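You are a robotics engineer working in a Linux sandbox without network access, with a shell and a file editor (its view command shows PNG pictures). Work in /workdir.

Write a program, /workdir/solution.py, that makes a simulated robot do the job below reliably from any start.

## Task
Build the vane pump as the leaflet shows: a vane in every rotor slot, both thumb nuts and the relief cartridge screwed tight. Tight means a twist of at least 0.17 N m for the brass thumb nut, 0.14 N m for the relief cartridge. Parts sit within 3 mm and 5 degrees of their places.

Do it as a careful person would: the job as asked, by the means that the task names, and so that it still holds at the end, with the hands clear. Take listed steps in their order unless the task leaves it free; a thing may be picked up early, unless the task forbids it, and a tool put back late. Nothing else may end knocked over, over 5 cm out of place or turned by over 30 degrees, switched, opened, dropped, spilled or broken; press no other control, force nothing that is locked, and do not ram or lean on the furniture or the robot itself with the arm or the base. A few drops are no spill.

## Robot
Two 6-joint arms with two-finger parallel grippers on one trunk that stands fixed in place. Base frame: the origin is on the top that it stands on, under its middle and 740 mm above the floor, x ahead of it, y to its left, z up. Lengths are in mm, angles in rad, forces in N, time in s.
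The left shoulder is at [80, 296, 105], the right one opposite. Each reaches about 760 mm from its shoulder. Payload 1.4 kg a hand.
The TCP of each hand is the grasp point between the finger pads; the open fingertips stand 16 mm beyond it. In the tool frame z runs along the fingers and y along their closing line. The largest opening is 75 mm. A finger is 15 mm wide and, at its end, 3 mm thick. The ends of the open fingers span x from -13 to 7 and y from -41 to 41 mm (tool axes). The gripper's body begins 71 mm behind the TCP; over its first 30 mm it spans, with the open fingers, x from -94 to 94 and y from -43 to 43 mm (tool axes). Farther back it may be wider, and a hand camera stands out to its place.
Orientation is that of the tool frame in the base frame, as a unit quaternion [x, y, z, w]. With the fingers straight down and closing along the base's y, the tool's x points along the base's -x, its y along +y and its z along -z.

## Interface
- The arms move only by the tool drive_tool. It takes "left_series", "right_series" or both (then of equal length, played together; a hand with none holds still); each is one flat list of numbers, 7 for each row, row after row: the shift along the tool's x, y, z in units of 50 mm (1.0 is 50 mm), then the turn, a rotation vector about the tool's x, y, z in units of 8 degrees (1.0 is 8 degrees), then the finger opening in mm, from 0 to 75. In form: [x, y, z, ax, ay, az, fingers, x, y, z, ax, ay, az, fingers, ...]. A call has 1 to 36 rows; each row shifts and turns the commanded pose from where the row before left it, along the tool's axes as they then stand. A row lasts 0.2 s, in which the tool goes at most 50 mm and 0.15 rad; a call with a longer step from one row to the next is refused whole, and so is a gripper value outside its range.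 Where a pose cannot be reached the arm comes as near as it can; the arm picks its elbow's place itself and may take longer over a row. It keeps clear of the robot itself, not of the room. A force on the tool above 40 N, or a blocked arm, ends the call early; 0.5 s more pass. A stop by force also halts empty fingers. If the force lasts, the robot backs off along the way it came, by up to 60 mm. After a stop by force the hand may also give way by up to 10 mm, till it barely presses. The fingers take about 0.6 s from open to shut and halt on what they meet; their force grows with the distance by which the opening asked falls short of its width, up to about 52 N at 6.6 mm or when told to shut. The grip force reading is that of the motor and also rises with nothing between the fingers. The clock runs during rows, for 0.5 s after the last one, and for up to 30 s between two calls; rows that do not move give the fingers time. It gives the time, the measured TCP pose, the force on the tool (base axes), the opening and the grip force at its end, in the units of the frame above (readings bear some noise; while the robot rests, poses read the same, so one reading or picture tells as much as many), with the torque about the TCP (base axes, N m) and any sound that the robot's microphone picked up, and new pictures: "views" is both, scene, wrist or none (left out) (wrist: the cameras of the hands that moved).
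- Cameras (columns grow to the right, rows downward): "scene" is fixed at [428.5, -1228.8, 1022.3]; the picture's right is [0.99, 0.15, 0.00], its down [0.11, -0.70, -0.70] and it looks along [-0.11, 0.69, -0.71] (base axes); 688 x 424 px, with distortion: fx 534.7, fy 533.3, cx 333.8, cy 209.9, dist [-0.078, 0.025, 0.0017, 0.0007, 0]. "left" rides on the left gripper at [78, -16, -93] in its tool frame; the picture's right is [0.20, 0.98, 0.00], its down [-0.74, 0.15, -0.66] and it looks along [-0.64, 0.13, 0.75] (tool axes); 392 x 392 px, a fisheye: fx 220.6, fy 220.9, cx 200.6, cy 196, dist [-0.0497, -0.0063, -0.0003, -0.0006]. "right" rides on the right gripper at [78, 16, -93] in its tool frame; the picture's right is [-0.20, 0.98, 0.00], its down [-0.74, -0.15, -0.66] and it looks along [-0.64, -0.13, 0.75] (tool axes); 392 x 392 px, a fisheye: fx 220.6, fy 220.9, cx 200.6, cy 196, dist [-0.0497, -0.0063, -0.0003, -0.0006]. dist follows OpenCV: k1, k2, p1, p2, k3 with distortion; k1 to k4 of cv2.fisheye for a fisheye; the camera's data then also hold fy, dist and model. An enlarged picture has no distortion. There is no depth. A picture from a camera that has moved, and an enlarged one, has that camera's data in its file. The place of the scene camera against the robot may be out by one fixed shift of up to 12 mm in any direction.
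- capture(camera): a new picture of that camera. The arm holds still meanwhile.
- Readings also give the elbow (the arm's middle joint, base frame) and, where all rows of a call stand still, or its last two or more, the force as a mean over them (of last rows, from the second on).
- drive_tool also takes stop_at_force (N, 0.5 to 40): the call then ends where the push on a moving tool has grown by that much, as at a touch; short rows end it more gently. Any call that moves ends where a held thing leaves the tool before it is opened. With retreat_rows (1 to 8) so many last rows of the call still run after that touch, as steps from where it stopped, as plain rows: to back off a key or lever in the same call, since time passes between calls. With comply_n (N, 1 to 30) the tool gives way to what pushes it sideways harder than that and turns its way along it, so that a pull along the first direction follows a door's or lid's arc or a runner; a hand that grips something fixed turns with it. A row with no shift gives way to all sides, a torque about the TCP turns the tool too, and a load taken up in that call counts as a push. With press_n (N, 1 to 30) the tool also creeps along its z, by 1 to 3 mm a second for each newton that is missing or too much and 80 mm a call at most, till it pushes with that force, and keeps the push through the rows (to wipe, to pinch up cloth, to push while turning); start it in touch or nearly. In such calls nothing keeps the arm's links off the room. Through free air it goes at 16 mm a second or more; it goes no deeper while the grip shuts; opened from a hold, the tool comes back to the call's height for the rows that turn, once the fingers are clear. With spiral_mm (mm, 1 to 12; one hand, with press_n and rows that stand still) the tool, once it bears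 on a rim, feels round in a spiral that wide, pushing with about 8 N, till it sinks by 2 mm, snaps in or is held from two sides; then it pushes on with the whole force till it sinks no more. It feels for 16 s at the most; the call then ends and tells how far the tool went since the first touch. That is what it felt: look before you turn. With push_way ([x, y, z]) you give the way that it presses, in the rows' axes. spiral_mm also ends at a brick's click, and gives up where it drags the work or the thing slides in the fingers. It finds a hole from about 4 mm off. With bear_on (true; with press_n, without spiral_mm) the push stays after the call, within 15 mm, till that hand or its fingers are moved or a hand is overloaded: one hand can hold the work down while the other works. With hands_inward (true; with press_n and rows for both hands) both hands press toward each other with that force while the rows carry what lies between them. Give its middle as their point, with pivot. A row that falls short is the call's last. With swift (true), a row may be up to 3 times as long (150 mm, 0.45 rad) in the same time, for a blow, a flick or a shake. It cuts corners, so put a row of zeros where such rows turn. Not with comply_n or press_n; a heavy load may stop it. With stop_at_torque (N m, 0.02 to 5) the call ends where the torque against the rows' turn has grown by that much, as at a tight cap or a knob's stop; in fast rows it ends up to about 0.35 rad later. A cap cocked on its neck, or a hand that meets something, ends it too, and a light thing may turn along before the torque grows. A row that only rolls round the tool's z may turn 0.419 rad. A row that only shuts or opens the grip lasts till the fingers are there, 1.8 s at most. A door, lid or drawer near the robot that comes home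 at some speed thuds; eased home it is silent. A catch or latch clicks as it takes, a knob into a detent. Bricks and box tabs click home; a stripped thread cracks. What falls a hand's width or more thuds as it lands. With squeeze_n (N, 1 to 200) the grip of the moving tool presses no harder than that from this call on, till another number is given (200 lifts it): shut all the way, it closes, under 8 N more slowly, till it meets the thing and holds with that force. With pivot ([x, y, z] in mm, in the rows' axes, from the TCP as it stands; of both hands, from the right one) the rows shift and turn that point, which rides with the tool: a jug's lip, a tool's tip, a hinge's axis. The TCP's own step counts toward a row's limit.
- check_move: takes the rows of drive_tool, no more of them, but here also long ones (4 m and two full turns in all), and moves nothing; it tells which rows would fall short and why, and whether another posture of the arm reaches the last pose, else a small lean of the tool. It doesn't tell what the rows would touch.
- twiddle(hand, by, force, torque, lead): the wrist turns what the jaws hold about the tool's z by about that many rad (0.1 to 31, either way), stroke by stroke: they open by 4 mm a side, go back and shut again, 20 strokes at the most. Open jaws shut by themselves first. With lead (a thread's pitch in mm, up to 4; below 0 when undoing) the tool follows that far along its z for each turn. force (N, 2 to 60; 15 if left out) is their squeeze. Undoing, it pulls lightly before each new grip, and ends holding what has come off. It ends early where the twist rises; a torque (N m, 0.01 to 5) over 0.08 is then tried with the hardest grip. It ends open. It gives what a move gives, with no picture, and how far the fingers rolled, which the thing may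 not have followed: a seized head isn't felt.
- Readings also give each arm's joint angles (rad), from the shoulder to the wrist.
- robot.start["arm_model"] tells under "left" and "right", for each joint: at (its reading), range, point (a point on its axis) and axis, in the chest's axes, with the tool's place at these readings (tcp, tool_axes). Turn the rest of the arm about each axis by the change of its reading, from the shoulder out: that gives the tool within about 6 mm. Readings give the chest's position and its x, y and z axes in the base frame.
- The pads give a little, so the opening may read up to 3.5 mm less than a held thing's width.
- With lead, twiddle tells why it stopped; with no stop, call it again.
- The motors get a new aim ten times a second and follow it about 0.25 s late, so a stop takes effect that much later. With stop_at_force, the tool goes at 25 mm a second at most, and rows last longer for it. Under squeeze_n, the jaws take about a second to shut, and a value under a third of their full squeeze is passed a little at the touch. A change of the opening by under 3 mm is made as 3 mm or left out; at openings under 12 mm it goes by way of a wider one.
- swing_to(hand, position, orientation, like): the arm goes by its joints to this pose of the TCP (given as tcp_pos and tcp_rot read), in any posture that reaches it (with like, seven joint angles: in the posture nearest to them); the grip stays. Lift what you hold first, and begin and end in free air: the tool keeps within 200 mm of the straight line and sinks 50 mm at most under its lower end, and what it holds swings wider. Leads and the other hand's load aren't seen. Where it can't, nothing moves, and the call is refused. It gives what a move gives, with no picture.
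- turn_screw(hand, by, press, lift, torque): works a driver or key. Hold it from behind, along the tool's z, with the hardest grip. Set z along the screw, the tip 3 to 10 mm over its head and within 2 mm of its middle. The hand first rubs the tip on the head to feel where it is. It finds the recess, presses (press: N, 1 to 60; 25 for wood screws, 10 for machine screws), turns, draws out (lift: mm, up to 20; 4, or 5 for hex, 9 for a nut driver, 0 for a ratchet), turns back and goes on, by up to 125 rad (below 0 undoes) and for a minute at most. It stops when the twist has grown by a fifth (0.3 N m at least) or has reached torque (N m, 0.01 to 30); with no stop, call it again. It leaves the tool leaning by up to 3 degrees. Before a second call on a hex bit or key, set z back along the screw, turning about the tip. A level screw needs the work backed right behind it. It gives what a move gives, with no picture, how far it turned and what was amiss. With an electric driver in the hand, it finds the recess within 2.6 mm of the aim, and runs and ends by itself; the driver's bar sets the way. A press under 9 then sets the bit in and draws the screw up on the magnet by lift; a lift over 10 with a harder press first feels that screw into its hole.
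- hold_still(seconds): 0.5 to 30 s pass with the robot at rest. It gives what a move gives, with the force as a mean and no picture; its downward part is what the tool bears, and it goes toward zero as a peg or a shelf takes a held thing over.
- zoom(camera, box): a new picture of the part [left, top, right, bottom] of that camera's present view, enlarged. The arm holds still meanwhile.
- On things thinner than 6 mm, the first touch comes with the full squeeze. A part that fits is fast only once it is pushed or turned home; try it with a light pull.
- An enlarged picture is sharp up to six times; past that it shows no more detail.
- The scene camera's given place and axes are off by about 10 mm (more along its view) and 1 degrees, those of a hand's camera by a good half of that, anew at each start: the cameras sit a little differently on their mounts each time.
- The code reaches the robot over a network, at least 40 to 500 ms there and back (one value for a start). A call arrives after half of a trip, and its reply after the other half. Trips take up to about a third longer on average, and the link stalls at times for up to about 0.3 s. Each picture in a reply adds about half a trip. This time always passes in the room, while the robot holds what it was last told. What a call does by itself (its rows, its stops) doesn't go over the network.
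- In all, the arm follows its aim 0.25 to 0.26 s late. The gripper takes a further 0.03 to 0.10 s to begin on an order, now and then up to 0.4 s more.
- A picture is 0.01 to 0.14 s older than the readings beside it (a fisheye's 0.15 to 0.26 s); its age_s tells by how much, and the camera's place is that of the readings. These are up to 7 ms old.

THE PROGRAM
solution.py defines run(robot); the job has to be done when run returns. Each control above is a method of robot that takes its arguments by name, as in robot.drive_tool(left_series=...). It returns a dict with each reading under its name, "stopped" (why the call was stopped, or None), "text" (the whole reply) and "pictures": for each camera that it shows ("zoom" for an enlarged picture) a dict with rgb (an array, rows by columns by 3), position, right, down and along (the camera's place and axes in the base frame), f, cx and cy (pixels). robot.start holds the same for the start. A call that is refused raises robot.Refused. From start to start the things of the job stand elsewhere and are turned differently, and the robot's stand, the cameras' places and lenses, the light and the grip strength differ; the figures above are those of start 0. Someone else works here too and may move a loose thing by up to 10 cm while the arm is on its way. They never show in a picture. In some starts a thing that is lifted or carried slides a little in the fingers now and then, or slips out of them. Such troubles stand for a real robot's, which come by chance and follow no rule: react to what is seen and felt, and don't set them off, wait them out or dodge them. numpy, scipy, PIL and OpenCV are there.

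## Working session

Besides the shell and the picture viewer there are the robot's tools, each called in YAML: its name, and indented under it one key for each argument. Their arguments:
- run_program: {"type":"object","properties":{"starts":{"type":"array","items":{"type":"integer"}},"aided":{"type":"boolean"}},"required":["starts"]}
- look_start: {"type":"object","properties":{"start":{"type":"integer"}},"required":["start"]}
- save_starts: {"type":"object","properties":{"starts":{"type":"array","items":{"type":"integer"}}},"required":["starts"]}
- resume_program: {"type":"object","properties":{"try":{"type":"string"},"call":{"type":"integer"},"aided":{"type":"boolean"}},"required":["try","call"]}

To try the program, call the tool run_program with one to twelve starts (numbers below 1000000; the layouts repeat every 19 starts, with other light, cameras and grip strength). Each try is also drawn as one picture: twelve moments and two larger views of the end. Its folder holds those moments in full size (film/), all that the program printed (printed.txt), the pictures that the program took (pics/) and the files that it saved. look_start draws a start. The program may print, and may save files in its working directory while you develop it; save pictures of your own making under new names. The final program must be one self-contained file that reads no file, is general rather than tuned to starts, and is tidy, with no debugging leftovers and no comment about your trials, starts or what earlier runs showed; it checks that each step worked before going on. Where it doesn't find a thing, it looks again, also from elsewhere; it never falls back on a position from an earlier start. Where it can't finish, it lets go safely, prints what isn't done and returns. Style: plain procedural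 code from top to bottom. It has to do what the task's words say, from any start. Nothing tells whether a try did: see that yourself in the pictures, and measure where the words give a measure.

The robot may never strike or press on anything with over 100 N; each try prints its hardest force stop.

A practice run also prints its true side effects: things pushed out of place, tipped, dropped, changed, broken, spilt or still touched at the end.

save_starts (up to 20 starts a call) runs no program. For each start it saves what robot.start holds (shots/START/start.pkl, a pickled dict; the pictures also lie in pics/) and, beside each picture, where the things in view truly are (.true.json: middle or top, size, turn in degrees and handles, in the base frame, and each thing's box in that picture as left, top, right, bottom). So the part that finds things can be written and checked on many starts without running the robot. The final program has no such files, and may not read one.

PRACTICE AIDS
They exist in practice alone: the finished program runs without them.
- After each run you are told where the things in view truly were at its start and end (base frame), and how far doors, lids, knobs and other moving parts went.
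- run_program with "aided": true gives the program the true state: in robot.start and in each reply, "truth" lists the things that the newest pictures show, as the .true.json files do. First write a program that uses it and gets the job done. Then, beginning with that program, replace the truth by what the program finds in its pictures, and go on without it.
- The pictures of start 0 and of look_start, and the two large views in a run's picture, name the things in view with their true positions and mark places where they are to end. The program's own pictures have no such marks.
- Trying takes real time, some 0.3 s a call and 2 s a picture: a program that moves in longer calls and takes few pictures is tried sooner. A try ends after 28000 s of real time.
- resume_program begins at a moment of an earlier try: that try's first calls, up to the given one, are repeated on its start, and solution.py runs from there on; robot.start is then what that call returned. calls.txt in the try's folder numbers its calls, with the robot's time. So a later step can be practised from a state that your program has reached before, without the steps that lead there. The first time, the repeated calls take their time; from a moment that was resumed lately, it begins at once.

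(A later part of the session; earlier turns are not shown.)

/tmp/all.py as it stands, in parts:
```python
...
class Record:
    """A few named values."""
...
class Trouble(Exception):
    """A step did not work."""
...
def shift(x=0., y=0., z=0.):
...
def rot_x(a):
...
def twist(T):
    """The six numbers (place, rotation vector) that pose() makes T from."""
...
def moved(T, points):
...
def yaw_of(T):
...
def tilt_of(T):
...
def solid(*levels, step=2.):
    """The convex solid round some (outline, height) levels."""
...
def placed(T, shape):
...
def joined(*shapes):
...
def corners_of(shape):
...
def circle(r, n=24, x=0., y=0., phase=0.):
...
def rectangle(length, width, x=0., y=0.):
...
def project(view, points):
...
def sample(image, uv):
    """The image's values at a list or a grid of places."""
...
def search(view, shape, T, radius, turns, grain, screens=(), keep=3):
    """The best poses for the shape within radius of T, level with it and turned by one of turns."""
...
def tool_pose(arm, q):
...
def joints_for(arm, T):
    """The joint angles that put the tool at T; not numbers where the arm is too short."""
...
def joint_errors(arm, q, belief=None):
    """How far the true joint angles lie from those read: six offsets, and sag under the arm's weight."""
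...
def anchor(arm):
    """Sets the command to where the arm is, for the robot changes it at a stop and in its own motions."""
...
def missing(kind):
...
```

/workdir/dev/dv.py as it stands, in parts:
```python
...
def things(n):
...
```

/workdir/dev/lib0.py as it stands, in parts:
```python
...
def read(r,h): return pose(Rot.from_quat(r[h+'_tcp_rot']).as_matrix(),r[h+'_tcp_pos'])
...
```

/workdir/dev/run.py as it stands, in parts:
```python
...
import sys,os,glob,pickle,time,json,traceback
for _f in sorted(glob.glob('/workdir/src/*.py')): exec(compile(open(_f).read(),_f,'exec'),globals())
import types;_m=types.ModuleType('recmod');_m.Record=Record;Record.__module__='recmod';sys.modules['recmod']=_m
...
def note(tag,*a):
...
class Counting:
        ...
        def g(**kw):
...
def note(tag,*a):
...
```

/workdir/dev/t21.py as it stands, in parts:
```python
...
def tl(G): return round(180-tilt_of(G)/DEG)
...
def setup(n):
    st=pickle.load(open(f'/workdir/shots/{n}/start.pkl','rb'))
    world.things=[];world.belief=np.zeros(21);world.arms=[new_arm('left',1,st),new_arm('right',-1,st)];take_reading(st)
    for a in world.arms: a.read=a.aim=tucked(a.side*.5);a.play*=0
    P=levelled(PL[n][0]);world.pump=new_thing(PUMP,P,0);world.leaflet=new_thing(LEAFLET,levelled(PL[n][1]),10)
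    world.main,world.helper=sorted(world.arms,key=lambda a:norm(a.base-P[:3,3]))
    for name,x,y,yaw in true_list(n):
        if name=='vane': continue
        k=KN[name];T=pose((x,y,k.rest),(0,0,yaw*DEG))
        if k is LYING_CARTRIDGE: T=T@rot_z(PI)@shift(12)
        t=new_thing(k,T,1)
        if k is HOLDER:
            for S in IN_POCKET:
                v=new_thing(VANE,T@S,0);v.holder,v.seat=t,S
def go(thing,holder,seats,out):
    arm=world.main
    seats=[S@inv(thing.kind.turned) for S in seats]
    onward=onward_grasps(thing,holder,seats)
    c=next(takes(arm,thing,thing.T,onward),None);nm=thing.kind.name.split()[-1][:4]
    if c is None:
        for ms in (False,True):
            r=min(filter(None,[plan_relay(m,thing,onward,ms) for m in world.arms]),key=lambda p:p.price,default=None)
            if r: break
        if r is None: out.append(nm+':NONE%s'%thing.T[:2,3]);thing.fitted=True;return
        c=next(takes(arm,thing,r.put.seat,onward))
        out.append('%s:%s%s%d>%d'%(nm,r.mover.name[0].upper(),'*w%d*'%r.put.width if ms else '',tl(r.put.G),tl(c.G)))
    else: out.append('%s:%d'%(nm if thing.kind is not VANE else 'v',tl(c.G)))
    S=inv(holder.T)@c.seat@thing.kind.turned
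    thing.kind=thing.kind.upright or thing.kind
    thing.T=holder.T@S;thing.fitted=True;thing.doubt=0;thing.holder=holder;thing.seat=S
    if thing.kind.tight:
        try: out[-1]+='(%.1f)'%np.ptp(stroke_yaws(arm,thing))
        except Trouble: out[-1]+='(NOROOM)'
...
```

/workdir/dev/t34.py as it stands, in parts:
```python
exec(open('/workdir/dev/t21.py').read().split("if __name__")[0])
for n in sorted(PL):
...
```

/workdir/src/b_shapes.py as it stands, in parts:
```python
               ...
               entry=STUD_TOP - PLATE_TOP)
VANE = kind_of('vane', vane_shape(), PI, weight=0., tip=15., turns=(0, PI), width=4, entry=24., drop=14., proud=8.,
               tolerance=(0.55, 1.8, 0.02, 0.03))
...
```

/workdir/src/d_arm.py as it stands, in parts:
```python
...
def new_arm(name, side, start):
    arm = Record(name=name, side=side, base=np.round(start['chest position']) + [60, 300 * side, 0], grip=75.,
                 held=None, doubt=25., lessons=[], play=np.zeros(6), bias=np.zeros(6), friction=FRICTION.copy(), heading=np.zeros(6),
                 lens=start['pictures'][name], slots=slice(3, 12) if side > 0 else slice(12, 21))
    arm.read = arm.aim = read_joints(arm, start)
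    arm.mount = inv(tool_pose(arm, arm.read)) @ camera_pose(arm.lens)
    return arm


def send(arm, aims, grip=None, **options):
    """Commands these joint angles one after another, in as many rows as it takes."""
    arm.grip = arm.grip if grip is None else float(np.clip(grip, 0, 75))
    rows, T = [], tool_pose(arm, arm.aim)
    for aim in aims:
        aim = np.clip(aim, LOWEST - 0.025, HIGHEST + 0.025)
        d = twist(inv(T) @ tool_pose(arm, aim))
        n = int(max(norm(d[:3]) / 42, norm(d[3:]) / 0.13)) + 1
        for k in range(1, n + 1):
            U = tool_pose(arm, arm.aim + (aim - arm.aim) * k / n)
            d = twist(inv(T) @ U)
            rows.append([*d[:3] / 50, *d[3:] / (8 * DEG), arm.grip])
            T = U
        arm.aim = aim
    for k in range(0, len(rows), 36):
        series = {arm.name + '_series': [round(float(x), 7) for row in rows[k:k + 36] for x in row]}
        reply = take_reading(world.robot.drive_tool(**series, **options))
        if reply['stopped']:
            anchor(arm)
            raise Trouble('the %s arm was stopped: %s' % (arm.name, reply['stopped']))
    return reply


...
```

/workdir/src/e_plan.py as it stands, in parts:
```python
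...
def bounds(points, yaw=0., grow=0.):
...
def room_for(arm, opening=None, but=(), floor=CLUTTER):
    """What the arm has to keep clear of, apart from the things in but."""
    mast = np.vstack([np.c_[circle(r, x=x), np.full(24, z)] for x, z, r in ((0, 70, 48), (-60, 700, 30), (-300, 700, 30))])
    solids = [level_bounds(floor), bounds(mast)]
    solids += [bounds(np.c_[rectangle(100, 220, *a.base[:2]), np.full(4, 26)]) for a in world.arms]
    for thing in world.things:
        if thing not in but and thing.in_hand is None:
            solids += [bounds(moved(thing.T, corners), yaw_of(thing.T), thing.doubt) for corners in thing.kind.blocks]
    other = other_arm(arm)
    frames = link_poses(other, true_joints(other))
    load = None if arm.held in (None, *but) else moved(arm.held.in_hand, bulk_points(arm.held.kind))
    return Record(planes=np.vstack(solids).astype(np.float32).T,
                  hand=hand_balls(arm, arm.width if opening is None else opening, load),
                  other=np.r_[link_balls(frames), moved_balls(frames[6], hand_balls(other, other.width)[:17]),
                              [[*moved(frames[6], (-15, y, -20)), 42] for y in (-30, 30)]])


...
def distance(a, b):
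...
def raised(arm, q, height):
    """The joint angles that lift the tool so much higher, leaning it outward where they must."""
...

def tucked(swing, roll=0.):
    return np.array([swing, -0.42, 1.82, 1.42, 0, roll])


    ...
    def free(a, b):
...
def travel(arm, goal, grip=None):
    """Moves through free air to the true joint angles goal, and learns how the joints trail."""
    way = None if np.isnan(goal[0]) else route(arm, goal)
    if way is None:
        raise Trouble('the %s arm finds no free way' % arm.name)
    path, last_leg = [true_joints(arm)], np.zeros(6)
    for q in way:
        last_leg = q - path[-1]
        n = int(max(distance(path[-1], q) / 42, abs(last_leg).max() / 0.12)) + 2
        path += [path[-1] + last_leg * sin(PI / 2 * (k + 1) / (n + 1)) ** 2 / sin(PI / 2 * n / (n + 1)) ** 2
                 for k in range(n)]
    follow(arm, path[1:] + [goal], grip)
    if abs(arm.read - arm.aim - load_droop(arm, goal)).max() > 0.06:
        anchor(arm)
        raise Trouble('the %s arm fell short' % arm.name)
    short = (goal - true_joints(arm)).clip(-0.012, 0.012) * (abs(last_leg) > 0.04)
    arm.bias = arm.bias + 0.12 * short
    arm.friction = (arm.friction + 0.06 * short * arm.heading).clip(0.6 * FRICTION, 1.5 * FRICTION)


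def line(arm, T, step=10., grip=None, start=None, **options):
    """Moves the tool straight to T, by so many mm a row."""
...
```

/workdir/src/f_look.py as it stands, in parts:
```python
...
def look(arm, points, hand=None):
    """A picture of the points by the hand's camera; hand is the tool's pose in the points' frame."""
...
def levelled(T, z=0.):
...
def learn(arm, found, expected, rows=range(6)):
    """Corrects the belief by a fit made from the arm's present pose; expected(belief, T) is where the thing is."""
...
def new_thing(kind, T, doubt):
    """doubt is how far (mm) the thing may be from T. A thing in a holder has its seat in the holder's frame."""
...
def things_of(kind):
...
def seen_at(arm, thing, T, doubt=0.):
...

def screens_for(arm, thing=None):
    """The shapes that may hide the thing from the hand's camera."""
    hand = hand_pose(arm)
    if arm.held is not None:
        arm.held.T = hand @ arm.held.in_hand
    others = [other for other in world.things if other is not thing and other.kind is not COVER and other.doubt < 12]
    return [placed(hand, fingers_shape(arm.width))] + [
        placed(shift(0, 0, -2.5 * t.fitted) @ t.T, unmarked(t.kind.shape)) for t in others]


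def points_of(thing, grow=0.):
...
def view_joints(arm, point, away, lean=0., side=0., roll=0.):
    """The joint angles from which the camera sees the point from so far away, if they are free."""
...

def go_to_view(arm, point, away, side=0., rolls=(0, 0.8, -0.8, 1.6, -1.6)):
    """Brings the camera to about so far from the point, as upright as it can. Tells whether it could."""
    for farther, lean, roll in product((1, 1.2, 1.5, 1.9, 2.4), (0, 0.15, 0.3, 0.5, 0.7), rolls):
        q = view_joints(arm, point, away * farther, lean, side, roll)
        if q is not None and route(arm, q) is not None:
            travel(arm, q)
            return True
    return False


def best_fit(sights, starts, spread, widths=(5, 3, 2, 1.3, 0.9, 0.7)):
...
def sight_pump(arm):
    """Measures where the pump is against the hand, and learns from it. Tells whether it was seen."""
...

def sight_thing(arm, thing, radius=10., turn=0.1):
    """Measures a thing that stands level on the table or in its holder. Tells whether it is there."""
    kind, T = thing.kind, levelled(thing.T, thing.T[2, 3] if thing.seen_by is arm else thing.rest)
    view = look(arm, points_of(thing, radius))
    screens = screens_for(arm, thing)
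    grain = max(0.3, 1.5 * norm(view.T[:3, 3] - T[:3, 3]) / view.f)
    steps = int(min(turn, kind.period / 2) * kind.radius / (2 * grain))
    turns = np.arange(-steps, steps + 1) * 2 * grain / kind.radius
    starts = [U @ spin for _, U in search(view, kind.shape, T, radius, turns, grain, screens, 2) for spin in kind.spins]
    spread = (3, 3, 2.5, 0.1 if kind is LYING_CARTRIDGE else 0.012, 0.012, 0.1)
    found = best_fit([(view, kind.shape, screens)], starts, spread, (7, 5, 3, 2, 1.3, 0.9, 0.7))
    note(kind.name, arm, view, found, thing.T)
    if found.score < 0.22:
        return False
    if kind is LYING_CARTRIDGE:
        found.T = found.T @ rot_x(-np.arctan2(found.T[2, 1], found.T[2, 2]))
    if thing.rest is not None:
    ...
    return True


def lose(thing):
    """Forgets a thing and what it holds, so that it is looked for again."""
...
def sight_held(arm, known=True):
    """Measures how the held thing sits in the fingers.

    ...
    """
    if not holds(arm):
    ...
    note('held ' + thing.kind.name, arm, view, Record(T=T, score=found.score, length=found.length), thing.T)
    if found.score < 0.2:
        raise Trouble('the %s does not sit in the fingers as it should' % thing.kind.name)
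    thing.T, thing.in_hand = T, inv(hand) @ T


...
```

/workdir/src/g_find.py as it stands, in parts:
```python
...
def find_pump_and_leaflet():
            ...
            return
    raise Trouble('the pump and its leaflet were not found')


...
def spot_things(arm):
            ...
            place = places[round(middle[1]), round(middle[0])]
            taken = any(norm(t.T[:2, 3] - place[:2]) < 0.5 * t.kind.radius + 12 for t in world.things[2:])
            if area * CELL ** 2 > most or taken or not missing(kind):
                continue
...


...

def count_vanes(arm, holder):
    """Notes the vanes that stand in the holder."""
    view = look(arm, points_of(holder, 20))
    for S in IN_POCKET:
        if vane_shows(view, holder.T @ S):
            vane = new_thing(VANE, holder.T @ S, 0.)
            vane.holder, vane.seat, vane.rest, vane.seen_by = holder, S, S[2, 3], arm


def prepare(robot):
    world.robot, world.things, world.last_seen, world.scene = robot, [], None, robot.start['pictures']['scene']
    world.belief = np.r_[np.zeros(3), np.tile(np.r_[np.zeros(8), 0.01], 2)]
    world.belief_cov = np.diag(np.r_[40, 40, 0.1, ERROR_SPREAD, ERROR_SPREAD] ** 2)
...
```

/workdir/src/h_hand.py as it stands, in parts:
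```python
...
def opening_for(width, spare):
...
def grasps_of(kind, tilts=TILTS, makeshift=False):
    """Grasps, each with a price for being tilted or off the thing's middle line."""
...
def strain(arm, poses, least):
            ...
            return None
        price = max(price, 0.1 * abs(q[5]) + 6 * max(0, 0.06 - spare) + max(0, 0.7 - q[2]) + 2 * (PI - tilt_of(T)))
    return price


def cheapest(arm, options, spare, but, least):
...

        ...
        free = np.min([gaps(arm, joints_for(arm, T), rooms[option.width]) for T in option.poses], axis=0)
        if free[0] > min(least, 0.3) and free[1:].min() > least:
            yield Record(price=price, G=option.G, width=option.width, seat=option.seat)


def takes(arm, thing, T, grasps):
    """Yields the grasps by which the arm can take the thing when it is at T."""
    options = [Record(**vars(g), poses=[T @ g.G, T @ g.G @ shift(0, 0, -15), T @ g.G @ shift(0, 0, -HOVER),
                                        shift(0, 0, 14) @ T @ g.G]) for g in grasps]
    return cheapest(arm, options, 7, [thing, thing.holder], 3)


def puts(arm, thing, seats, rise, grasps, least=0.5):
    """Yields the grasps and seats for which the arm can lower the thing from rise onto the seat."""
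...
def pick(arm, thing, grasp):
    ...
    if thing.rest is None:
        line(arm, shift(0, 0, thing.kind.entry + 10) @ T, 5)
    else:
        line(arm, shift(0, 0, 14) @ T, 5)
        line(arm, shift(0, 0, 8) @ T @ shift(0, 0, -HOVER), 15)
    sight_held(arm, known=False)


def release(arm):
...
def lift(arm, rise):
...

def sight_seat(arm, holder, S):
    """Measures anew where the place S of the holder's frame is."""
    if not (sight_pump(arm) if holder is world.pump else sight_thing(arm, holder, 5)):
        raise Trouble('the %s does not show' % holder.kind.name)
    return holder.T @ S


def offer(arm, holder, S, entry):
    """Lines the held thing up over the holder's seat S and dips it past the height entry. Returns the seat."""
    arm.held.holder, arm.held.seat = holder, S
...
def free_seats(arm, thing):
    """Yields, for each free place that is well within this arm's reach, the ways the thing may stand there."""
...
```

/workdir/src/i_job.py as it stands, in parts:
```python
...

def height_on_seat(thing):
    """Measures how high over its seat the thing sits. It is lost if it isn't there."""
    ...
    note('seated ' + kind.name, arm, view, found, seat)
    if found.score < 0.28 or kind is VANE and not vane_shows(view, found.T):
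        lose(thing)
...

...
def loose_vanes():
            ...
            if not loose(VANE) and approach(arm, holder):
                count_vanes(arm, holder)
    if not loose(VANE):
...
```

run_program:
  starts: [2]

```text
start 2: the program ran to its end; ended at 34 s after 53 calls; force stops 0; side effects: none; picture: runs/027_start2/film.png
truly, at the start (base frame, mm): bronze port plate middle [125.0, -64.0, 4.0], turned 153.0 degrees; cam ring middle [433.0, -156.0, 12.0], turned -148.0 degrees; slotted rotor middle [369.0, -14.0, 12.0], turned 106.0 degrees; pump vane middle [139.0, -426.0, 16.0], turned 33.0 degrees; pump vane middle [161.0, -460.0, 16.0], turned 33.0 degrees; pump vane middle [182.0, -493.0, 16.0], turned 33.0 degrees; pump vane middle [204.0, -527.0, 16.0], turned 33.0 degrees; pump vane middle [173.0, -404.0, 16.0], turned 33.0 degrees; pump vane middle [194.0, -438.0, 16.0], turned 33.0 degrees; pump vane middle [216.0, -472.0, 16.0], turned 33.0 degrees; pump vane middle [238.0, -505.0, 16.0], turned 33.0 degrees; clear pump cover middle [364.0, 178.0, 6.0], turned 66.0 degrees; brass thumb nut middle [98.0, -175.0, 7.0], turned 14.0 degrees; brass thumb nut middle [328.0, -386.0, 7.0], turned -163.0 degrees; relief cartridge middle [223.0, -640.0, 13.0], turned -35.0 degrees; vane holder middle [188.0, -466.0, 6.0], turned -57.0 degrees
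truly, at the end (base frame, mm): bronze port plate middle [125.0, -64.0, 4.0], turned 153.0 degrees; cam ring middle [433.0, -156.0, 12.0], turned -148.0 degrees; slotted rotor middle [369.0, -14.0, 12.0], turned 106.0 degrees; pump vane middle [139.0, -426.0, 16.0], turned 33.0 degrees; pump vane middle [161.0, -460.0, 16.0], turned 33.0 degrees; pump vane middle [182.0, -493.0, 16.0], turned 33.0 degrees; pump vane middle [204.0, -527.0, 16.0], turned 33.0 degrees; pump vane middle [173.0, -404.0, 16.0], turned 33.0 degrees; pump vane middle [194.0, -438.0, 16.0], turned 33.0 degrees; pump vane middle [216.0, -472.0, 16.0], turned 33.0 degrees; pump vane middle [238.0, -505.0, 16.0], turned 33.0 degrees; clear pump cover middle [364.0, 178.0, 6.0], turned 66.0 degrees; brass thumb nut middle [98.0, -175.0, 7.0], turned 14.0 degrees; brass thumb nut middle [328.0, -386.0, 7.0], turned -163.0 degrees; relief cartridge middle [223.0, -640.0, 13.0], turned -35.0 degrees; vane holder middle [188.0, -466.0, 6.0], turned -57.0 degrees
```

```bash
cd /workdir; cut -c1-260 runs/027_start2/log.txt
```

```text
  26.6 left 0 0 [-1.4   0.92  0.92  1.31  0.    1.4 ] ('24, 25, 26, 27, 28, 29, 30, 31, 32, 33, 34, 35, 36 ', 'y=-166', "the arm would meet the robot's body", 'short by 4.0 mm and 0.0 rad')
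  26.6 left 0 20 [-1.28  1.06  0.74  1.44 -0.33  1.26] every row is in reach
  26.6 left 0 -20 [-1.53  0.87  0.98  1.28  0.35  1.53] ('19, 20, 21, 22, 23, 24, 25, 26, 27, 28, 29, 30, 31, 32, 33, 34, 35, 36 ', 'y=-152', "the arm would meet the robot's body", 'short by 3.0 mm and 0.0 rad')
  26.6 left 0 -35 [-1.64  0.9   0.96  1.32  0.61  1.65] ('18, 19, 20, 21, 22, 23, 24, 25, 26, 27, 28, 29, 30, 31, 32, 33, 34, 35, 36 ', 'y=-149', "the arm would meet the robot's body", 'short by 5.0 mm and 0.0 rad')
  26.6 left 180 0 [-1.58  0.88  0.99  1.27 -0.   -1.56] ('20, 21, 22, 23, 24, 25, 26, 27, 28, 29, 30, 31, 32, 33, 34, 35, 36 ', 'y=-155', "the arm would meet the robot's body", 'short by 5.0 mm and 0.0 rad')
  26.6 left 180 20 [-1.71  0.93  0.99  1.27  0.35 -1.42] ('19, 20, 21, 22, 23, 24, 25, 26, 27, 28, 29, 30, 31, 32, 33, 34, 35, 36 ', 'y=-152', "the arm would meet the robot's body", 'short by 5.0 mm and 0.0 rad')
  26.6 left 180 -20 [-1.45  0.92  0.9   1.37 -0.35 -1.7 ] ('22, 23, 24, 25, 26, 27, 28, 29, 30, 31, 32, 33, 34 ', 'y=-160', "the arm would meet the robot's body", 'short by 5.0 mm and 0.0 rad')
  26.6 left 180 35 [-1.78  1.03  0.92  1.33  0.6  -1.31] ('12, 13, 14, 15, 16, 17, 18, 19, 20, 21, 22, 23, 24, 25, 26, 27, 28, 29, 30, 31, 32, 33, 34, 35 ', 'y=-135', "the arm would meet the robot's body", 'short by 9.0 mm and 0.0 rad')
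  26.6 left 270 -20 [-1.49  0.67  1.35  0.78 -0.03 -0.08] ('24, 25, 26, 27, 28, 29, 30, 31, 32, 33, 34, 35, 36 ', 'y=-166', "the arm would meet the robot's body", 'short by 6.0 mm and 0.0 rad')
  26.6 left 270 -35 [-1.48  0.45  1.77  0.31 -0.05 -0.08] ('29, 30, 31, 32, 33, 34, 35, 36 ', 'y=-180', "the arm would meet the robot's body", 'short by 4.0 mm and 0.0 rad')
  26.6 right 0 0 [ 0.99 -0.42  2.58  0.98 -0.   -0.99] ('24, 25, 26, 27, 28, 29, 30, 31, 32, 33, 34, 35, 36 ', 'y=-166', "the arm would meet the robot's body", 'short by 4.0 mm and 0.0 rad')
  26.6 right 0 20 [ 0.72 -0.09  2.47  1.03  0.23 -0.69] ('33, 34, 35, 36 ', 'y=-192', "the arm would meet the robot's body", 'short by 4.0 mm and 0.0 rad')
  26.6 right 0 -20 [ 1.44 -0.57  2.63  1.03 -0.35 -1.43] ('20, 21, 22, 23, 24, 25, 26, 27, 28, 29, 30, 31, 32, 33, 34, 35, 36 ', 'y=-155', "the arm would meet the robot's body", 'short by 5.0 mm and 0.0 rad')
  26.6 right 0 35 [ 0.61  0.18  2.36  1.11  0.34 -0.52] every row is in reach
  26.6 right 0 -35 [ 1.81 -0.45  2.62  1.14 -0.59 -1.86] ('18, 19, 20, 21, 22, 23, 24, 25, 26, 27, 28, 29, 30, 31, 32, 33, 34, 35, 36 ', 'y=-149', "the arm would meet the robot's body", 'short by 5.0 mm and 0.0 rad')
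  26.6 right 45 0 [ 1.16 -0.32  2.52  0.94 -0.   -0.37] ('34, 35, 36 ', 'y=-194', "the arm would meet the robot's body", 'short by 4.0 mm and 0.0 rad')
  26.6 right 45 20 [ 1.06  0.08  2.31  1.09  0.09 -0.26] every row is in reach
  26.6 right 45 -20 [ 1.36 -0.74  2.7   0.89 -0.19 -0.55] ('26, 27, 28, 29, 30, 31, 32, 33, 34, 35, 36 ', 'y=-172', "the arm would meet the robot's body", 'short by 4.0 mm and 0.0 rad')
  26.6 right 45 35 [ 1.02  0.35  2.15  1.24  0.13 -0.2 ] every row is in reach
  26.6 right 45 -35 [ 1.71 -1.01  2.8   0.94 -0.47 -0.82] ('18, 19, 20, 21, 22, 23, 24, 25, 26, 27, 28, 29, 30, 31, 32, 33, 34, 35, 36 ', 'y=-149', "the arm would meet the robot's body", 'short by 5.0 mm and 0.0 rad')
  26.6 right 90 0 [ 1.35 -0.3   2.51  0.94  0.    0.22] ('16, 17, 18, 19, 20, 21, 22, 23, 24, 25, 26, 27, 28, 29, 30, 31, 32, 33, 34, 35, 36 ', 'y=-143', "the arm would meet the robot's body", 'short by 3.0 mm and 0.0 rad')
  26.6 right 90 20 [ 1.41  0.1   2.29  1.1  -0.06  0.15] ('31, 32, 33, 34, 35, 36 ', 'y=-186', "the arm would meet the robot's body", 'short by 4.0 mm and 0.0 rad')
  26.6 right 90 -20 [ 1.22 -0.76  2.71  0.87  0.12  0.33] ('4, 5, 6, 7, 8, 9, 10, 11, 12, 13, 14, 15, 16, 17, 18, 19, 20, 21, 22, 23, 24, 25, 26, 27, 28, 29, 30, 31, 32, 33, 34, 35, 36 ', 'y=-135', "the arm would meet the robot's body", 'short by 22.0 mm and 0
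  26.6 right 90 35 [ 1.43  0.37  2.13  1.25 -0.08  0.12] every row is in reach
  26.6 right 90 -35 [ 0.98 -1.14  2.83  0.92  0.32  0.5 ] ('3, 4, 5, 6, 7, 8, 9, 10, 11, 12, 13, 14, 15, 16, 17, 18, 19, 20, 21, 22, 23, 24, 25, 26, 27, 28, 29, 30, 31, 32, 33, 34, 35, 36 ', 'y=-135', "the arm would meet the robot's body", 'short by 15.0 mm an
  26.6 right 135 0 [ 1.53 -0.38  2.56  0.97  0.    0.83] ('23, 24, 25, 26, 27, 28, 29, 30, 31, 32, 33, 34, 35, 36 ', 'y=-163', "the arm would meet the robot's body", 'short by 5.0 mm and 0.0 rad')
  26.6 right 135 20 [ 1.75 -0.04  2.42  1.05 -0.2   0.58] ('11, 12, 13, 14, 15, 16, 17, 18, 19, 20, 21, 22, 23, 24, 25, 26, 27, 28, 29, 30, 31, 32, 33, 34, 35, 36 ', 'y=-135', "the arm would meet the robot's body", 'short by 22.0 mm and 0.0 rad')
  26.6 right 135 -20 [ 1.12 -0.62  2.65  0.99  0.33  1.21] ('20, 21, 22, 23, 24, 25, 26, 27, 28, 29, 30, 31, 32, 33, 34, 35, 36 ', 'y=-155', "the arm would meet the robot's body", 'short by 5.0 mm and 0.0 rad')
  26.6 right 135 35 [ 1.84  0.24  2.3   1.15 -0.29  0.44] ('10, 11, 12, 13, 14, 15, 16, 17, 18, 19, 20, 21, 22, 23, 24, 25, 26, 27, 28, 29, 30, 31, 32, 33, 34, 35, 36 ', 'y=-135', "the arm would meet the robot's body", 'short by 20.0 mm and 0.122 rad')
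  26.6 right 135 -35 [ 0.73 -0.57  2.67  1.08  0.61  1.64] ('19, 20, 21, 22, 23, 24, 25, 26, 27, 28, 29, 30, 31, 32, 33, 34, 35, 36 ', 'y=-152', "the arm would meet the robot's body", 'short by 5.0 mm and 0.0 rad')
  26.6 right 180 0 [ 1.62 -0.54  2.64  1.04  0.    1.52] ('20, 21, 22, 23, 24, 25, 26, 27, 28, 29, 30, 31, 32, 33, 34, 35, 36 ', 'y=-155', "the arm would meet the robot's body", 'short by 6.0 mm and 0.0 rad')
  26.6 right 180 20 [ 2.05 -0.34  2.64  1.01 -0.31  1.06] ('19, 20, 21, 22, 23, 24, 25, 26, 27, 28, 29, 30, 31, 32, 33, 34, 35, 36 ', 'y=-152', "the arm would meet the robot's body", 'short by 5.0 mm and 0.0 rad')
  26.6 right 180 35 [ 2.26 -0.05  2.6   1.01 -0.46  0.79] ('18, 19, 20, 21, 22, 23, 24, 25, 26, 27, 28, 29, 30, 31, 32, 33, 34, 35, 36 ', 'y=-149', "the arm would meet the robot's body", 'short by 5.0 mm and 0.0 rad')
  26.6 right 225 20 [ 2.17 -0.94  2.85  1.16 -0.34  1.77] ('4, 5, 6, 7, 8, 9, 10, 11, 12, 13, 14, 15, 16, 17, 18, 19, 20, 21, 22, 23, 24, 25, 26, 27, 28, 29, 30, 31, 32, 33, 34, 35, 36 ', 'y=-135', "the arm would meet the robot's body", 'short by 12.0 mm and 0
  26.6 right 315 0 [ 0.94 -0.59  2.66  1.07 -0.   -1.72] ('22, 23, 24, 25, 26, 27, 28, 29, 30, 31, 32, 33, 34, 35, 36 ', 'y=-160', "the arm would meet the robot's body", 'short by 5.0 mm and 0.0 rad')
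  26.6 right 315 20 [ 0.44 -0.46  2.71  1.02  0.33 -1.2 ] ('20, 21, 22, 23, 24, 25, 26, 27, 28, 29, 30, 31, 32, 33, 34, 35, 36 ', 'y=-155', "the arm would meet the robot's body", 'short by 3.0 mm and 0.0 rad')
  26.6 right 315 35 [ 0.19 -0.16  2.69  0.99  0.49 -0.88] ('19, 20, 21, 22, 23, 24, 25, 26, 27, 28, 29, 30, 31, 32, 33, 34, 35, 36 ', 'y=-152', "the arm would meet the robot's body", 'short by 5.0 mm and 0.0 rad')
  26.6 cpu 2.392758815
```

```bash
cd /workdir; cat > dev/ed.py <<'E'
def sub(f,a,b,n=1):
    p='/workdir/src/'+f+'.py';s=open(p).read()
    assert s.count(a)>=1,('not found',f,a[:60])
    assert n!=1 or s.count(a)==1,('ambiguous',f,a[:60])
    open(p,'w').write(s.replace(a,b))
def swap(f,name,new):
    """replaces the function name by the text new"""
    import re
    p='/workdir/src/'+f+'.py';s=open(p).read()
    m=re.search(r'^def %s\(.*?(?=^\S|\Z)'%name,s,re.S|re.M) 
    a=m.start();m2=re.compile(r'\n\n\n(?=\S)|\n*\Z').search(s,a)
    open(p,'w').write(s[:a]+new.strip('\n')+s[m2.start():] if new else s[:a]+s[m2.end():])
E
python - <<'E'
exec(open('/workdir/dev/ed.py').read())
# robot's own limits
sub('e_plan',"""    solids += [bounds(np.c_[rectangle(100, 220, *a.base[:2]), np.full(4, 26)]) for a in world.arms]
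""","""    foot = corners_of(solid((rectangle(76, 204), 3), (circle(42), 60)))
    solids += [bounds(foot + a.base * [1, 1, 0]) for a in world.arms]
""")
sub('d_arm',"""def send(arm, aims""","""def row_between(T, U, opening):
    d = twist(inv(T) @ U)
    return [round(float(x), 7) for x in (*d[:3] / 50, *d[3:] / (8 * DEG), opening)]


def send(arm, aims""")
sub('d_arm',"""            d = twist(inv(T) @ U)
            rows.append([*d[:3] / 50, *d[3:] / (8 * DEG), arm.grip])
""","""            rows.append(row_between(T, U, arm.grip))
""")
sub('d_arm',"[round(float(x), 7) for row in rows[k:k + 36] for x in row]}","sum(rows[k:k + 36], [])}")
sub('e_plan',"""def tucked(""","""def permitted(arm, T, opening):
    \"\"\"Whether the robot, which keeps clear of itself, lets the tool come down to T and move about there.\"\"\"
    q = joints_for(arm, T)
    low, high = (p - joint_errors(arm, p) for p in (q, raised(arm, q, 60)))
    stops = [arm.aim, np.r_[0, high[1:]], high, low]
    poses = [tool_pose(arm, p) for a, b in zip(stops, stops[1:]) for p in np.linspace(a, b, 8, endpoint=False)]
    poses += [shift(x, y) @ tool_pose(arm, low) for x, y in circle(5, 4)]
    rows = [row_between(A, B, opening) for A, B in zip(poses, poses[1:])]
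    text = world.robot.check_move(**{arm.name + '_series': sum(rows, [])})['text']
    short = text.split('(')[0].replace(',', ' ').split()
    return not any(str(len(rows) - k) in short for k in range(4))


def tucked(""")
sub('h_hand',"""        if free[0] > min(least, 0.3) and free[1:].min() > least:
            yield""","""        if free[0] < min(least, 0.3) or free[1:].min() < least:
            continue
        if free[1:4].min() > 60 or permitted(arm, option.poses[0], opening_for(option.width, spare)):
            yield""")
sub('h_hand',"""    options = [Record(**vars(g), poses=[T @ g.G, T""","""    T = T if thing.rest is None else levelled(T, thing.rest)
    options = [Record(**vars(g), poses=[T @ g.G, T""")
sub('h_hand',"""        price = max(price, 0.1 * abs(q[5]) + 6 * max(0, 0.06 - spare) + max(0, 0.7 - q[2]) + 2 * (PI - tilt_of(T)))
""","""        failed = sum(distance(q, bad) < 40 for bad in arm.failures)
        price = max(price, 0.1 * abs(q[5]) + 6 * max(0, 0.06 - spare) + max(0, 0.7 - q[2]) + 2 * (PI - tilt_of(T)) + failed)
""")
sub('h_hand',"""    anchor(arm)
    travel(arm, joints_for(arm, thing.T @ G @ shift(0, 0, -HOVER))""","""    anchor(arm)
    arm.failures.append(joints_for(arm, thing.T @ G))
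    travel(arm, joints_for(arm, thing.T @ G @ shift(0, 0, -HOVER))""")
sub('h_hand',"""        line(arm, shift(0, 0, thing.kind.entry + 10) @ T, 5)
    else:
        line(arm, shift(0, 0, 14) @ T, 5)
        line(arm, shift(0, 0, 8) @ T @ shift(0, 0, -HOVER), 15)
    sight_held(arm, known=False)
""","""        line(arm, shift(0, 0, thing.kind.entry + 10) @ T, 5)
    else:
        line(arm, shift(0, 0, 14) @ T, 5)
        line(arm, shift(0, 0, 12) @ T @ shift(0, 0, -HOVER), 15)
    sight_held(arm, known=False)
    arm.failures.pop()
""")
sub('h_hand',"shift(0, 0, 14) @ T @ g.G]) for g in grasps]","shift(0, 0, 14) @ T @ g.G, shift(0, 0, 12) @ T @ g.G @ shift(0, 0, -HOVER)])\n               for g in grasps]")
sub('d_arm',"held=None, doubt=25., lessons=[], play=np.zeros(6), bias=np.zeros(6), friction=FRICTION.copy(), heading=np.zeros(6),\n                 lens","held=None, doubt=25., lessons=[], failures=[], play=np.zeros(6), bias=np.zeros(6), heading=np.zeros(6),\n                 friction=FRICTION.copy(), lens")
# vanes
sub('f_look',"""    others = [other for other in world.things if other is not thing and other.kind is not COVER and other.doubt < 12]
""","""    others = [t for t in world.things if t not in (thing, *vanes_in(thing)) and t.kind is not COVER and t.doubt < 12]
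""")
sub('f_look',"""def screens_for(""","""def vanes_in(thing):
    \"\"\"The vanes that stand in the thing, if it is their holder.\"\"\"
    return [vane for vane in things_of(VANE) if thing in things_of(HOLDER) and vane.holder is thing and vane.in_hand is None]


def screens_for(""")
swap('f_look','sight_thing','''
def redness(view, T, points):
    return sample(view.rgb, project(view, moved(T, points))) @ [1, -2, 1]


def vane_shows(view, T):
    """Whether the picture is brick red where the top of a vane at T would be."""
    note('red', np.median(redness(view, T, list(product((-4, -2, 0, 2, 4), (-0.7, 0, 0.7), (23.5,))))))
    return np.median(redness(view, T, list(product((-4, -2, 0, 2, 4), (-0.7, 0, 0.7), (23.5,))))) > 8


def sight_thing(arm, thing, radius=10., turn=0.1, view=None):
    """Measures a thing that stands level on the table or in its holder. Tells whether it is there."""
    if thing in vanes_in(thing.holder):
        view = look(arm, points_of(thing, 38))
        return sight_thing(arm, thing.holder, radius, turn / 2, view) and vane_shows(view, thing.T)
    kind, T = thing.kind, levelled(thing.T, thing.T[2, 3] if thing.seen_by is arm else thing.rest)
    view = view or look(arm, points_of(thing, radius))
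    shape, screens = joined(kind.shape, *[placed(vane.seat, VANE.shape) for vane in vanes_in(thing)]), screens_for(arm, thing)
    grain = max(0.3, 1.5 * norm(view.T[:3, 3] - T[:3, 3]) / view.f)
    steps = int(min(turn, kind.period / 2) * kind.radius / (2 * grain))
    turns = np.arange(-steps, steps + 1) * 2 * grain / kind.radius
    starts = [U @ spin for _, U in search(view, shape, T, radius, turns, grain, screens, 2) for spin in kind.spins]
    spread = (3, 3, 2.5, 0.1 if kind is LYING_CARTRIDGE else 0.012, 0.012, 0.1)
    found = best_fit([(view, shape, screens)], starts, spread, (7, 5, 3, 2, 1.3, 0.9, 0.7))
    note(kind.name, arm, view, found, thing.T)
    if found.score < 0.22:
        return False
    if kind is LYING_CARTRIDGE:
        found.T = found.T @ rot_x(-np.arctan2(found.T[2, 1], found.T[2, 2]))
    if thing.rest is not None:
        learn(arm, found, lambda belief, T: levelled(T, thing.rest), (2, 4) if kind.upright else (2, 3, 4))
    seen_at(arm, thing, found.T, max(0., (norm((view.T - T)[:3, 3]) - 220) / 35))
    for twin in things_of(kind):
        if twin is not thing and twin.holder is None and norm((twin.T - thing.T)[:3, 3]) < kind.radius + twin.doubt:
            world.things.remove(twin)
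    return True
''')
swap('g_find','vane_shows','')
swap('g_find','count_vanes','''
def count_vanes(arm, holder):
    """Notes the vanes that stand in the holder. It looks from more sides while some are missing."""
    for rolls in ((0, 0.8, -0.8), (1.6, 0.8), (-1.6, -0.8)):
        if (len(things_of(VANE)) < 8 and go_to_view(arm, holder.T[:3, 3], 230, rolls)
                and sight_thing(arm, holder, 20, 0.1)):
            view = look(arm, points_of(holder, 20))
            for S in IN_POCKET:
                if vane_shows(view, holder.T @ S) and not any(np.allclose(S[:, 3], v.seat[:, 3]) for v in vanes_in(holder)):
                    vane = new_thing(VANE, holder.T @ S, 0.)
                    vane.holder, vane.seat, vane.rest, vane.seen_by = holder, S, S[2, 3], arm
''')
sub('f_look',"def go_to_view(arm, point, away, side=0., rolls=(0, 0.8, -0.8, 1.6, -1.6)):","def go_to_view(arm, point, away, rolls=(0, 0.8, -0.8, 1.6, -1.6)):")
sub('f_look',"q = view_joints(arm, point, away * farther, lean, side, roll)","q = view_joints(arm, point, away * farther, lean, 0, roll)")
sub('g_find',"""            taken = any(norm(t.T[:2, 3] - place[:2]) < 0.5 * t.kind.radius + 12 for t in world.things[2:])
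""","""            taken = any(norm(t.T[:2, 3] - place[:2]) < 0.5 * t.kind.radius + 12 + 25 * (t.kind is kind)
                        for t in world.things[2:])
""")
swap('i_job','height_on_seat','''
def vane_height(view, seat):
    """How far a vane stands out of its slot, judged by how long it looks."""
    x, _, z = moved(inv(seat), view.T[:3, 3]) - 24 * UP
    along = np.arange(-18, 18, 0.25)
    red = redness(view, seat, [(a, 0, 23.7) for a in along])
    beyond = along[red < 0.6 * np.median(red[abs(along) < 3])]
    return (beyond[beyond > 0].min(initial=18) - beyond[beyond < 0].max(initial=-18) - 11) * z / max(abs(x), 0.3 * z)


def height_on_seat(thing):
    """Measures how high over its seat the thing sits. It is lost if it isn't there."""
    arm, kind = world.main, thing.kind
    seat = sight_seat(arm, thing.holder, thing.seat)
    view = look(arm, np.r_[points_of(thing, 4), points_of(thing, 4) + kind.entry * UP])
    if kind is VANE:
        found = Record(T=shift(0, 0, max(vane_height(view, seat), 0)) @ seat, score=vane_shows(view, seat), length=0)
    else:
        starts = [shift(0, 0, h) @ seat @ spin for h in np.arange(0, kind.entry + 2, 2.5) for spin in kind.spins]
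        found = best_fit([(view, kind.shape, screens_for(arm, thing))], starts, (1.5, 0.7, 2, 0.02, 0.02, 0.03))
    note('seated ' + kind.name, arm, view, found, seat)
    if found.score < 0.22:
        lose(thing)
        raise Trouble('the %s is not on its seat' % kind.name)
    thing.T, thing.rest = found.T, None
    return (inv(seat) @ found.T)[2, 3]
''')
swap('h_hand','sight_seat','''
def sight_seat(arm, holder, S):
    """Measures anew where the place S of the holder's frame is, from higher up if need be."""
    for _ in range(3):
        if sight_pump(arm) if holder is world.pump else sight_thing(arm, holder, 5):
            return holder.T @ S
        lift(arm, 20)
    raise Trouble('the %s does not show' % holder.kind.name)
''')
sub('f_look',"    if found.score < 0.2:\n        raise Trouble('the %s does not sit","    if found.score < (0.1 if known else 0.2):\n        raise Trouble('the %s does not sit")
sub('b_shapes',"drop=14., proud=8.,","drop=14., proud=5.,")
E
sed -i "s/    elif tag=='red'.*/    elif tag=='red': log('red',*a) if a[0]<16 else None/" dev/run.py
grep -h "seated" runs/024*/log.txt | grep -v vane | awk '{for(i=1;i<=NF;i++) if($i=="score") print $4,$(i+1)}' | sort | awk '{a[$1]=a[$1]" "$2} END {for(k in a) print k,a[k]}'; grep -v "? \|wide\|CHECKP" runs/024_start39/log.txt | grep -B3 -A3 "does not show" | cut -c1-200
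```

```text
rotor  0.45 0.50 0.51 0.51 0.54 0.54 0.55 0.56 0.60 0.61 0.71
thumb  0.42 0.42 0.46 0.46 0.47 0.48 0.48 0.48 0.48 0.49 0.51 0.51 0.51 0.51 0.51 0.51 0.52 0.54 0.54 0.54 0.55 0.55 0.56 0.56 0.57 0.58 0.61
port  0.38 0.40 0.44 0.47 0.47 0.48 0.48 0.48 0.49 0.49 0.51 0.57
cover  0.48 0.49 0.50 0.51 0.54 0.60
relief  0.43 0.45 0.45 0.46 0.48 0.49 0.49 0.50 0.51 0.51 0.52 0.58 0.66
cam  0.35 0.40 0.42 0.45 0.47 0.47 0.47 0.52 0.57 0.59
1779.9 #260 relief cartridge r f1081 score 0.54 len 2798 [ 0.15  0.24 -0.2   0.1  -0.03 -0.97]
1798.8 tighten 0.06666666666666667 [0.13 0.11 0.15 0.18 0.17 0.17 0.22 0.27 0.23 0.25 0.24 0.39]
1804.7 #261 pump r f157 score 0.46 len 2384 [ 1.24 -1.51 -0.92 -3.66  0.68  0.1 ]
1804.7 TROUBLE the pump body does not show
1804.7     sight_seat:172 < height_on_seat:114 < screw_tight:111 < fit_cartridge:148 < attempt:49
1813.5 #262 pump r f158 score 0.54 len 2723 [ 0.67 -0.57 -0.84 -0.4   0.11  0.04]
1813.5 #263 seated relief cartridge r f1146 score 0.51 len 2397 [ 0.28  0.39  0.74  0.02  0.08 11.35]
```

```bash
cd /workdir; python - <<'E'
exec(open('/workdir/dev/ed.py').read())
sub('i_job',"if found.score < 0.22:","if found.score < 0.28:")
p='/workdir/dev/t21.py';s=open(p).read()
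s=s.replace("    world.things=[];","    world.robot=Record(check_move=lambda **k:{'text':'every row is in reach'});world.things=[];")
open(p,'w').write(s)
E
(python dev/t21.py 0 1 2 3 4 5 7 8 9 > v/f1.txt &  python dev/t21.py 10 11 12 13 15 16 17 18 > v/f2.txt; wait); cat v/f1.txt v/f2.txt
```

```text
0 plat:0 roto:0 ring:0 v:0 v:0 v:0 v:10 v:10 v:10 v:20 v:20 cove:44 nut:R20>0(4.2) nut:0(4.2) cart:35(2.4) 24s
1 plat:28 roto:0 ring:20 v:0 v:0 v:0 v:0 v:0 v:0 v:10 v:10 cove:L0>0 nut:0(4.1) nut:0(4.1) cart:R0>35(1.2) 28s
2 plat:0 roto:0 ring:0 v:0 v:0 v:0 v:0 v:0 v:0 v:0 v:0 cove:28 nut:0(4.1) nut:0(4.2) cart:35(1.8) 30s
3 plat:0 roto:0 ring:0 v:10 v:10 v:10 v:10 v:10 v:20 v:20 v:28 cove:10 nut:0(4.1) nut:R40>0(4.1) cart:NONE[ 600.6  -329.37] 22s
4 plat:0 roto:0 ring:10 v:0 v:0 v:0 v:0 v:0 v:0 v:0 v:0 cove:L0>0 nut:0(4.2) nut:0(4.2) cart:35(2.5) 23s
5 plat:0 roto:0 ring:0 v:0 v:0 v:0 v:0 v:0 v:0 v:0 v:0 cove:28 nut:R28>0(4.2) nut:R28>0(4.1) cart:35(2.2) 21s
7 plat:0 roto:0 ring:0 v:0 v:0 v:0 v:0 v:0 v:0 v:0 v:10 cove:0 nut:R20>0(4.2) nut:0(4.1) cart:R*w31*40>44(2.4) 21s
8 plat:0 roto:0 ring:10 v:0 v:0 v:0 v:10 v:10 v:10 v:10 v:20 cove:0 nut:0(4.2) nut:0(4.2) cart:R*w44*44>35(2.4) 21s
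9 plat:10 roto:0 ring:0 v:0 v:0 v:0 v:0 v:10 v:10 v:28 v:28 cove:L0>0 nut:0(4.1) nut:0(4.2) cart:35(1.3) 22s
10 plat:0 roto:0 ring:0 v:0 v:0 v:0 v:0 v:0 v:0 v:0 v:10 cove:35 nut:0(4.2) nut:0(4.2) cart:35(1.6) 23s
11 plat:0 roto:0 ring:0 v:0 v:0 v:0 v:0 v:0 v:0 v:0 v:0 cove:20 nut:0(4.1) nut:R0>0(4.1) cart:R40>35(1.7) 24s
12 plat:0 roto:0 ring:0 v:0 v:0 v:0 v:0 v:0 v:0 v:20 vane:NONE[ 507.16 -451.28] cove:0 nut:0(4.2) nut:R35>0(4.2) cart:R10>35(2.4) 26s
13 plat:0 roto:40 ring:10 v:0 v:0 v:0 v:0 v:0 v:0 v:10 v:10 cove:0 nut:R20>0(4.1) nut:R10>0(4.1) cart:R44>35(2.2) 28s
15 plat:0 roto:0 ring:0 v:0 v:0 v:0 v:0 v:10 v:10 v:20 v:20 cove:L0>0 nut:0(4.1) nut:R40>0(4.1) cart:R0>35(2.2) 25s
16 plat:0 roto:0 ring:0 v:0 v:0 v:0 v:0 v:0 v:0 v:10 vane:R10>0 cove:NONE[758. 373.] nut:0(4.1) nut:R0>0(4.1) cart:L0>35(1.7) 26s
17 plat:0 roto:0 ring:35 v:0 v:0 v:0 v:0 v:0 v:0 v:0 v:0 cove:0 nut:0(4.2) nut:R20>0(4.2) cart:35(2.5) 21s
18 plat:0 roto:0 ring:0 v:0 v:0 v:0 v:0 v:10 v:10 v:10 v:10 cove:10 nut:0(4.1) nut:0(4.1) cart:R10>35(2.4) 22s
```

```bash
cd /workdir; cat > dev/t36.py <<'E'
src=open('/workdir/dev/t21.py').read()
src=src.replace("        if r is None: out","        if r is None: dbg(thing,onward)\n        if r is None: out")
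def dbg(thing,onward):
    arm=world.main
    print(thing.T[:3,3],round(yaw_of(thing.T)/DEG),'onward',[(tl(g.G),joints_for(arm,g.seat@g.G)) for g in onward])
    print('takes',[(tl(g.G),joints_for(arm,thing.T@g.G)) for g in takes(arm,thing,thing.T,grasps_of(thing.kind))])
    for seats in free_seats(arm,thing):
        print(seats[0][:3,3],[tl(p.G) for p in puts(arm,thing,seats,30,list(takes(arm,thing,thing.T,grasps_of(thing.kind))),8)],[tl(p.G) for p in takes(arm,thing,seats[0],onward)])
exec(src)
E
python dev/t36.py 12
```

```text
[ 507.16 -451.28    4.  ] 64 onward [(0, array([ 0.41,  0.32,  1.61,  1.2 , -0.  , -1.19])), (10, array([ 0.33,  0.4 ,  1.55,  1.27,  0.16, -1.11])), (10, array([ 0.5 ,  0.27,  1.67,  1.16, -0.17, -1.27])), (20, array([ 0.84,  0.25,  1.8 ,  1.1 , -0.35,  1.52])), (20, array([ 0.59,  0.23,  1.71,  1.13, -0.34, -1.36])), (28, array([ 0.91,  0.29,  1.83,  1.09, -0.49,  1.44])), (28, array([ 0.67,  0.22,  1.74,  1.12, -0.48, -1.43])), (35, array([ 0.95,  0.33,  1.84,  1.09, -0.6 ,  1.38])), (35, array([ 0.74,  0.22,  1.76,  1.12, -0.61, -1.5 ])), (40, array([ 0.98,  0.36,  1.84,  1.09, -0.68,  1.32])), (40, array([ 0.78,  0.23,  1.78,  1.12, -0.7 , -1.55])), (44, array([ 1.01,  0.39,  1.84,  1.1 , -0.75,  1.28])), (44, array([ 0.82,  0.25,  1.78,  1.14, -0.77, -1.6 ])), (0, array([ 0.41,  0.32,  1.61,  1.2 , -0.  , -1.19])), (10, array([ 0.33,  0.4 ,  1.55,  1.27,  0.16, -1.11])), (10, array([ 0.5 ,  0.27,  1.67,  1.16, -0.17, -1.27])), (20, array([ 0.84,  0.25,  1.8 ,  1.1 , -0.35,  1.52])), (20, array([ 0.59,  0.23,  1.71,  1.13, -0.34, -1.36])), (28, array([ 0.91,  0.29,  1.83,  1.09, -0.49,  1.44])), (28, array([ 0.67,  0.22,  1.74,  1.12, -0.48, -1.43])), (35, array([ 0.95,  0.33,  1.84,  1.09, -0.6 ,  1.38])), (35, array([ 0.74,  0.22,  1.76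,  1.12, -0.61, -1.5 ])), (40, array([ 0.98,  0.36,  1.84,  1.09, -0.68,  1.32])), (40, array([ 0.78,  0.23,  1.78,  1.12, -0.7 , -1.55])), (44, array([ 1.01,  0.39,  1.84,  1.1 , -0.75,  1.28])), (44, array([ 0.82,  0.25,  1.78,  1.14, -0.77, -1.6 ]))]
takes []
[ 399.3  -398.67    4.  ] [] [0, 0, 10, 10, 10, 10, 20, 20, 20, 20, 28, 28, 28, 28, 35, 35, 40, 40, 44, 44]
[ 416.84 -362.72    4.  ] [] [0, 0, 10, 10, 10, 10, 20, 20, 20, 20, 28, 28, 35, 35, 40, 40, 44, 44]
[ 435.26 -416.21    4.  ] [] [0, 0, 10, 10, 10, 10, 20, 20, 20, 20, 28, 28, 35, 35, 40, 40, 44, 44]
[ 452.79 -380.26    4.  ] [] [0, 0, 10, 10, 10, 10, 20, 20, 28, 28, 35, 35, 40, 40, 44, 44]
[ 471.21 -433.74    4.  ] [] [0, 0, 10, 10, 10, 20, 20, 28, 28, 35, 35, 40, 40, 44, 44]
[ 488.74 -397.79    4.  ] [] [0, 0, 10, 10, 20, 20, 28, 28, 35, 35, 40, 40, 44, 44]
[ 524.7  -415.33    4.  ] [] [20, 28, 35, 35, 40, 40, 44]
12 plat:0 roto:0 ring:0 v:0 v:0 v:0 v:0 v:0 v:0 v:20 vane:NONE[ 507.16 -451.28] cove:0 nut:0(4.2) nut:R35>0(4.2) cart:R10>35(2.4) 25s
```

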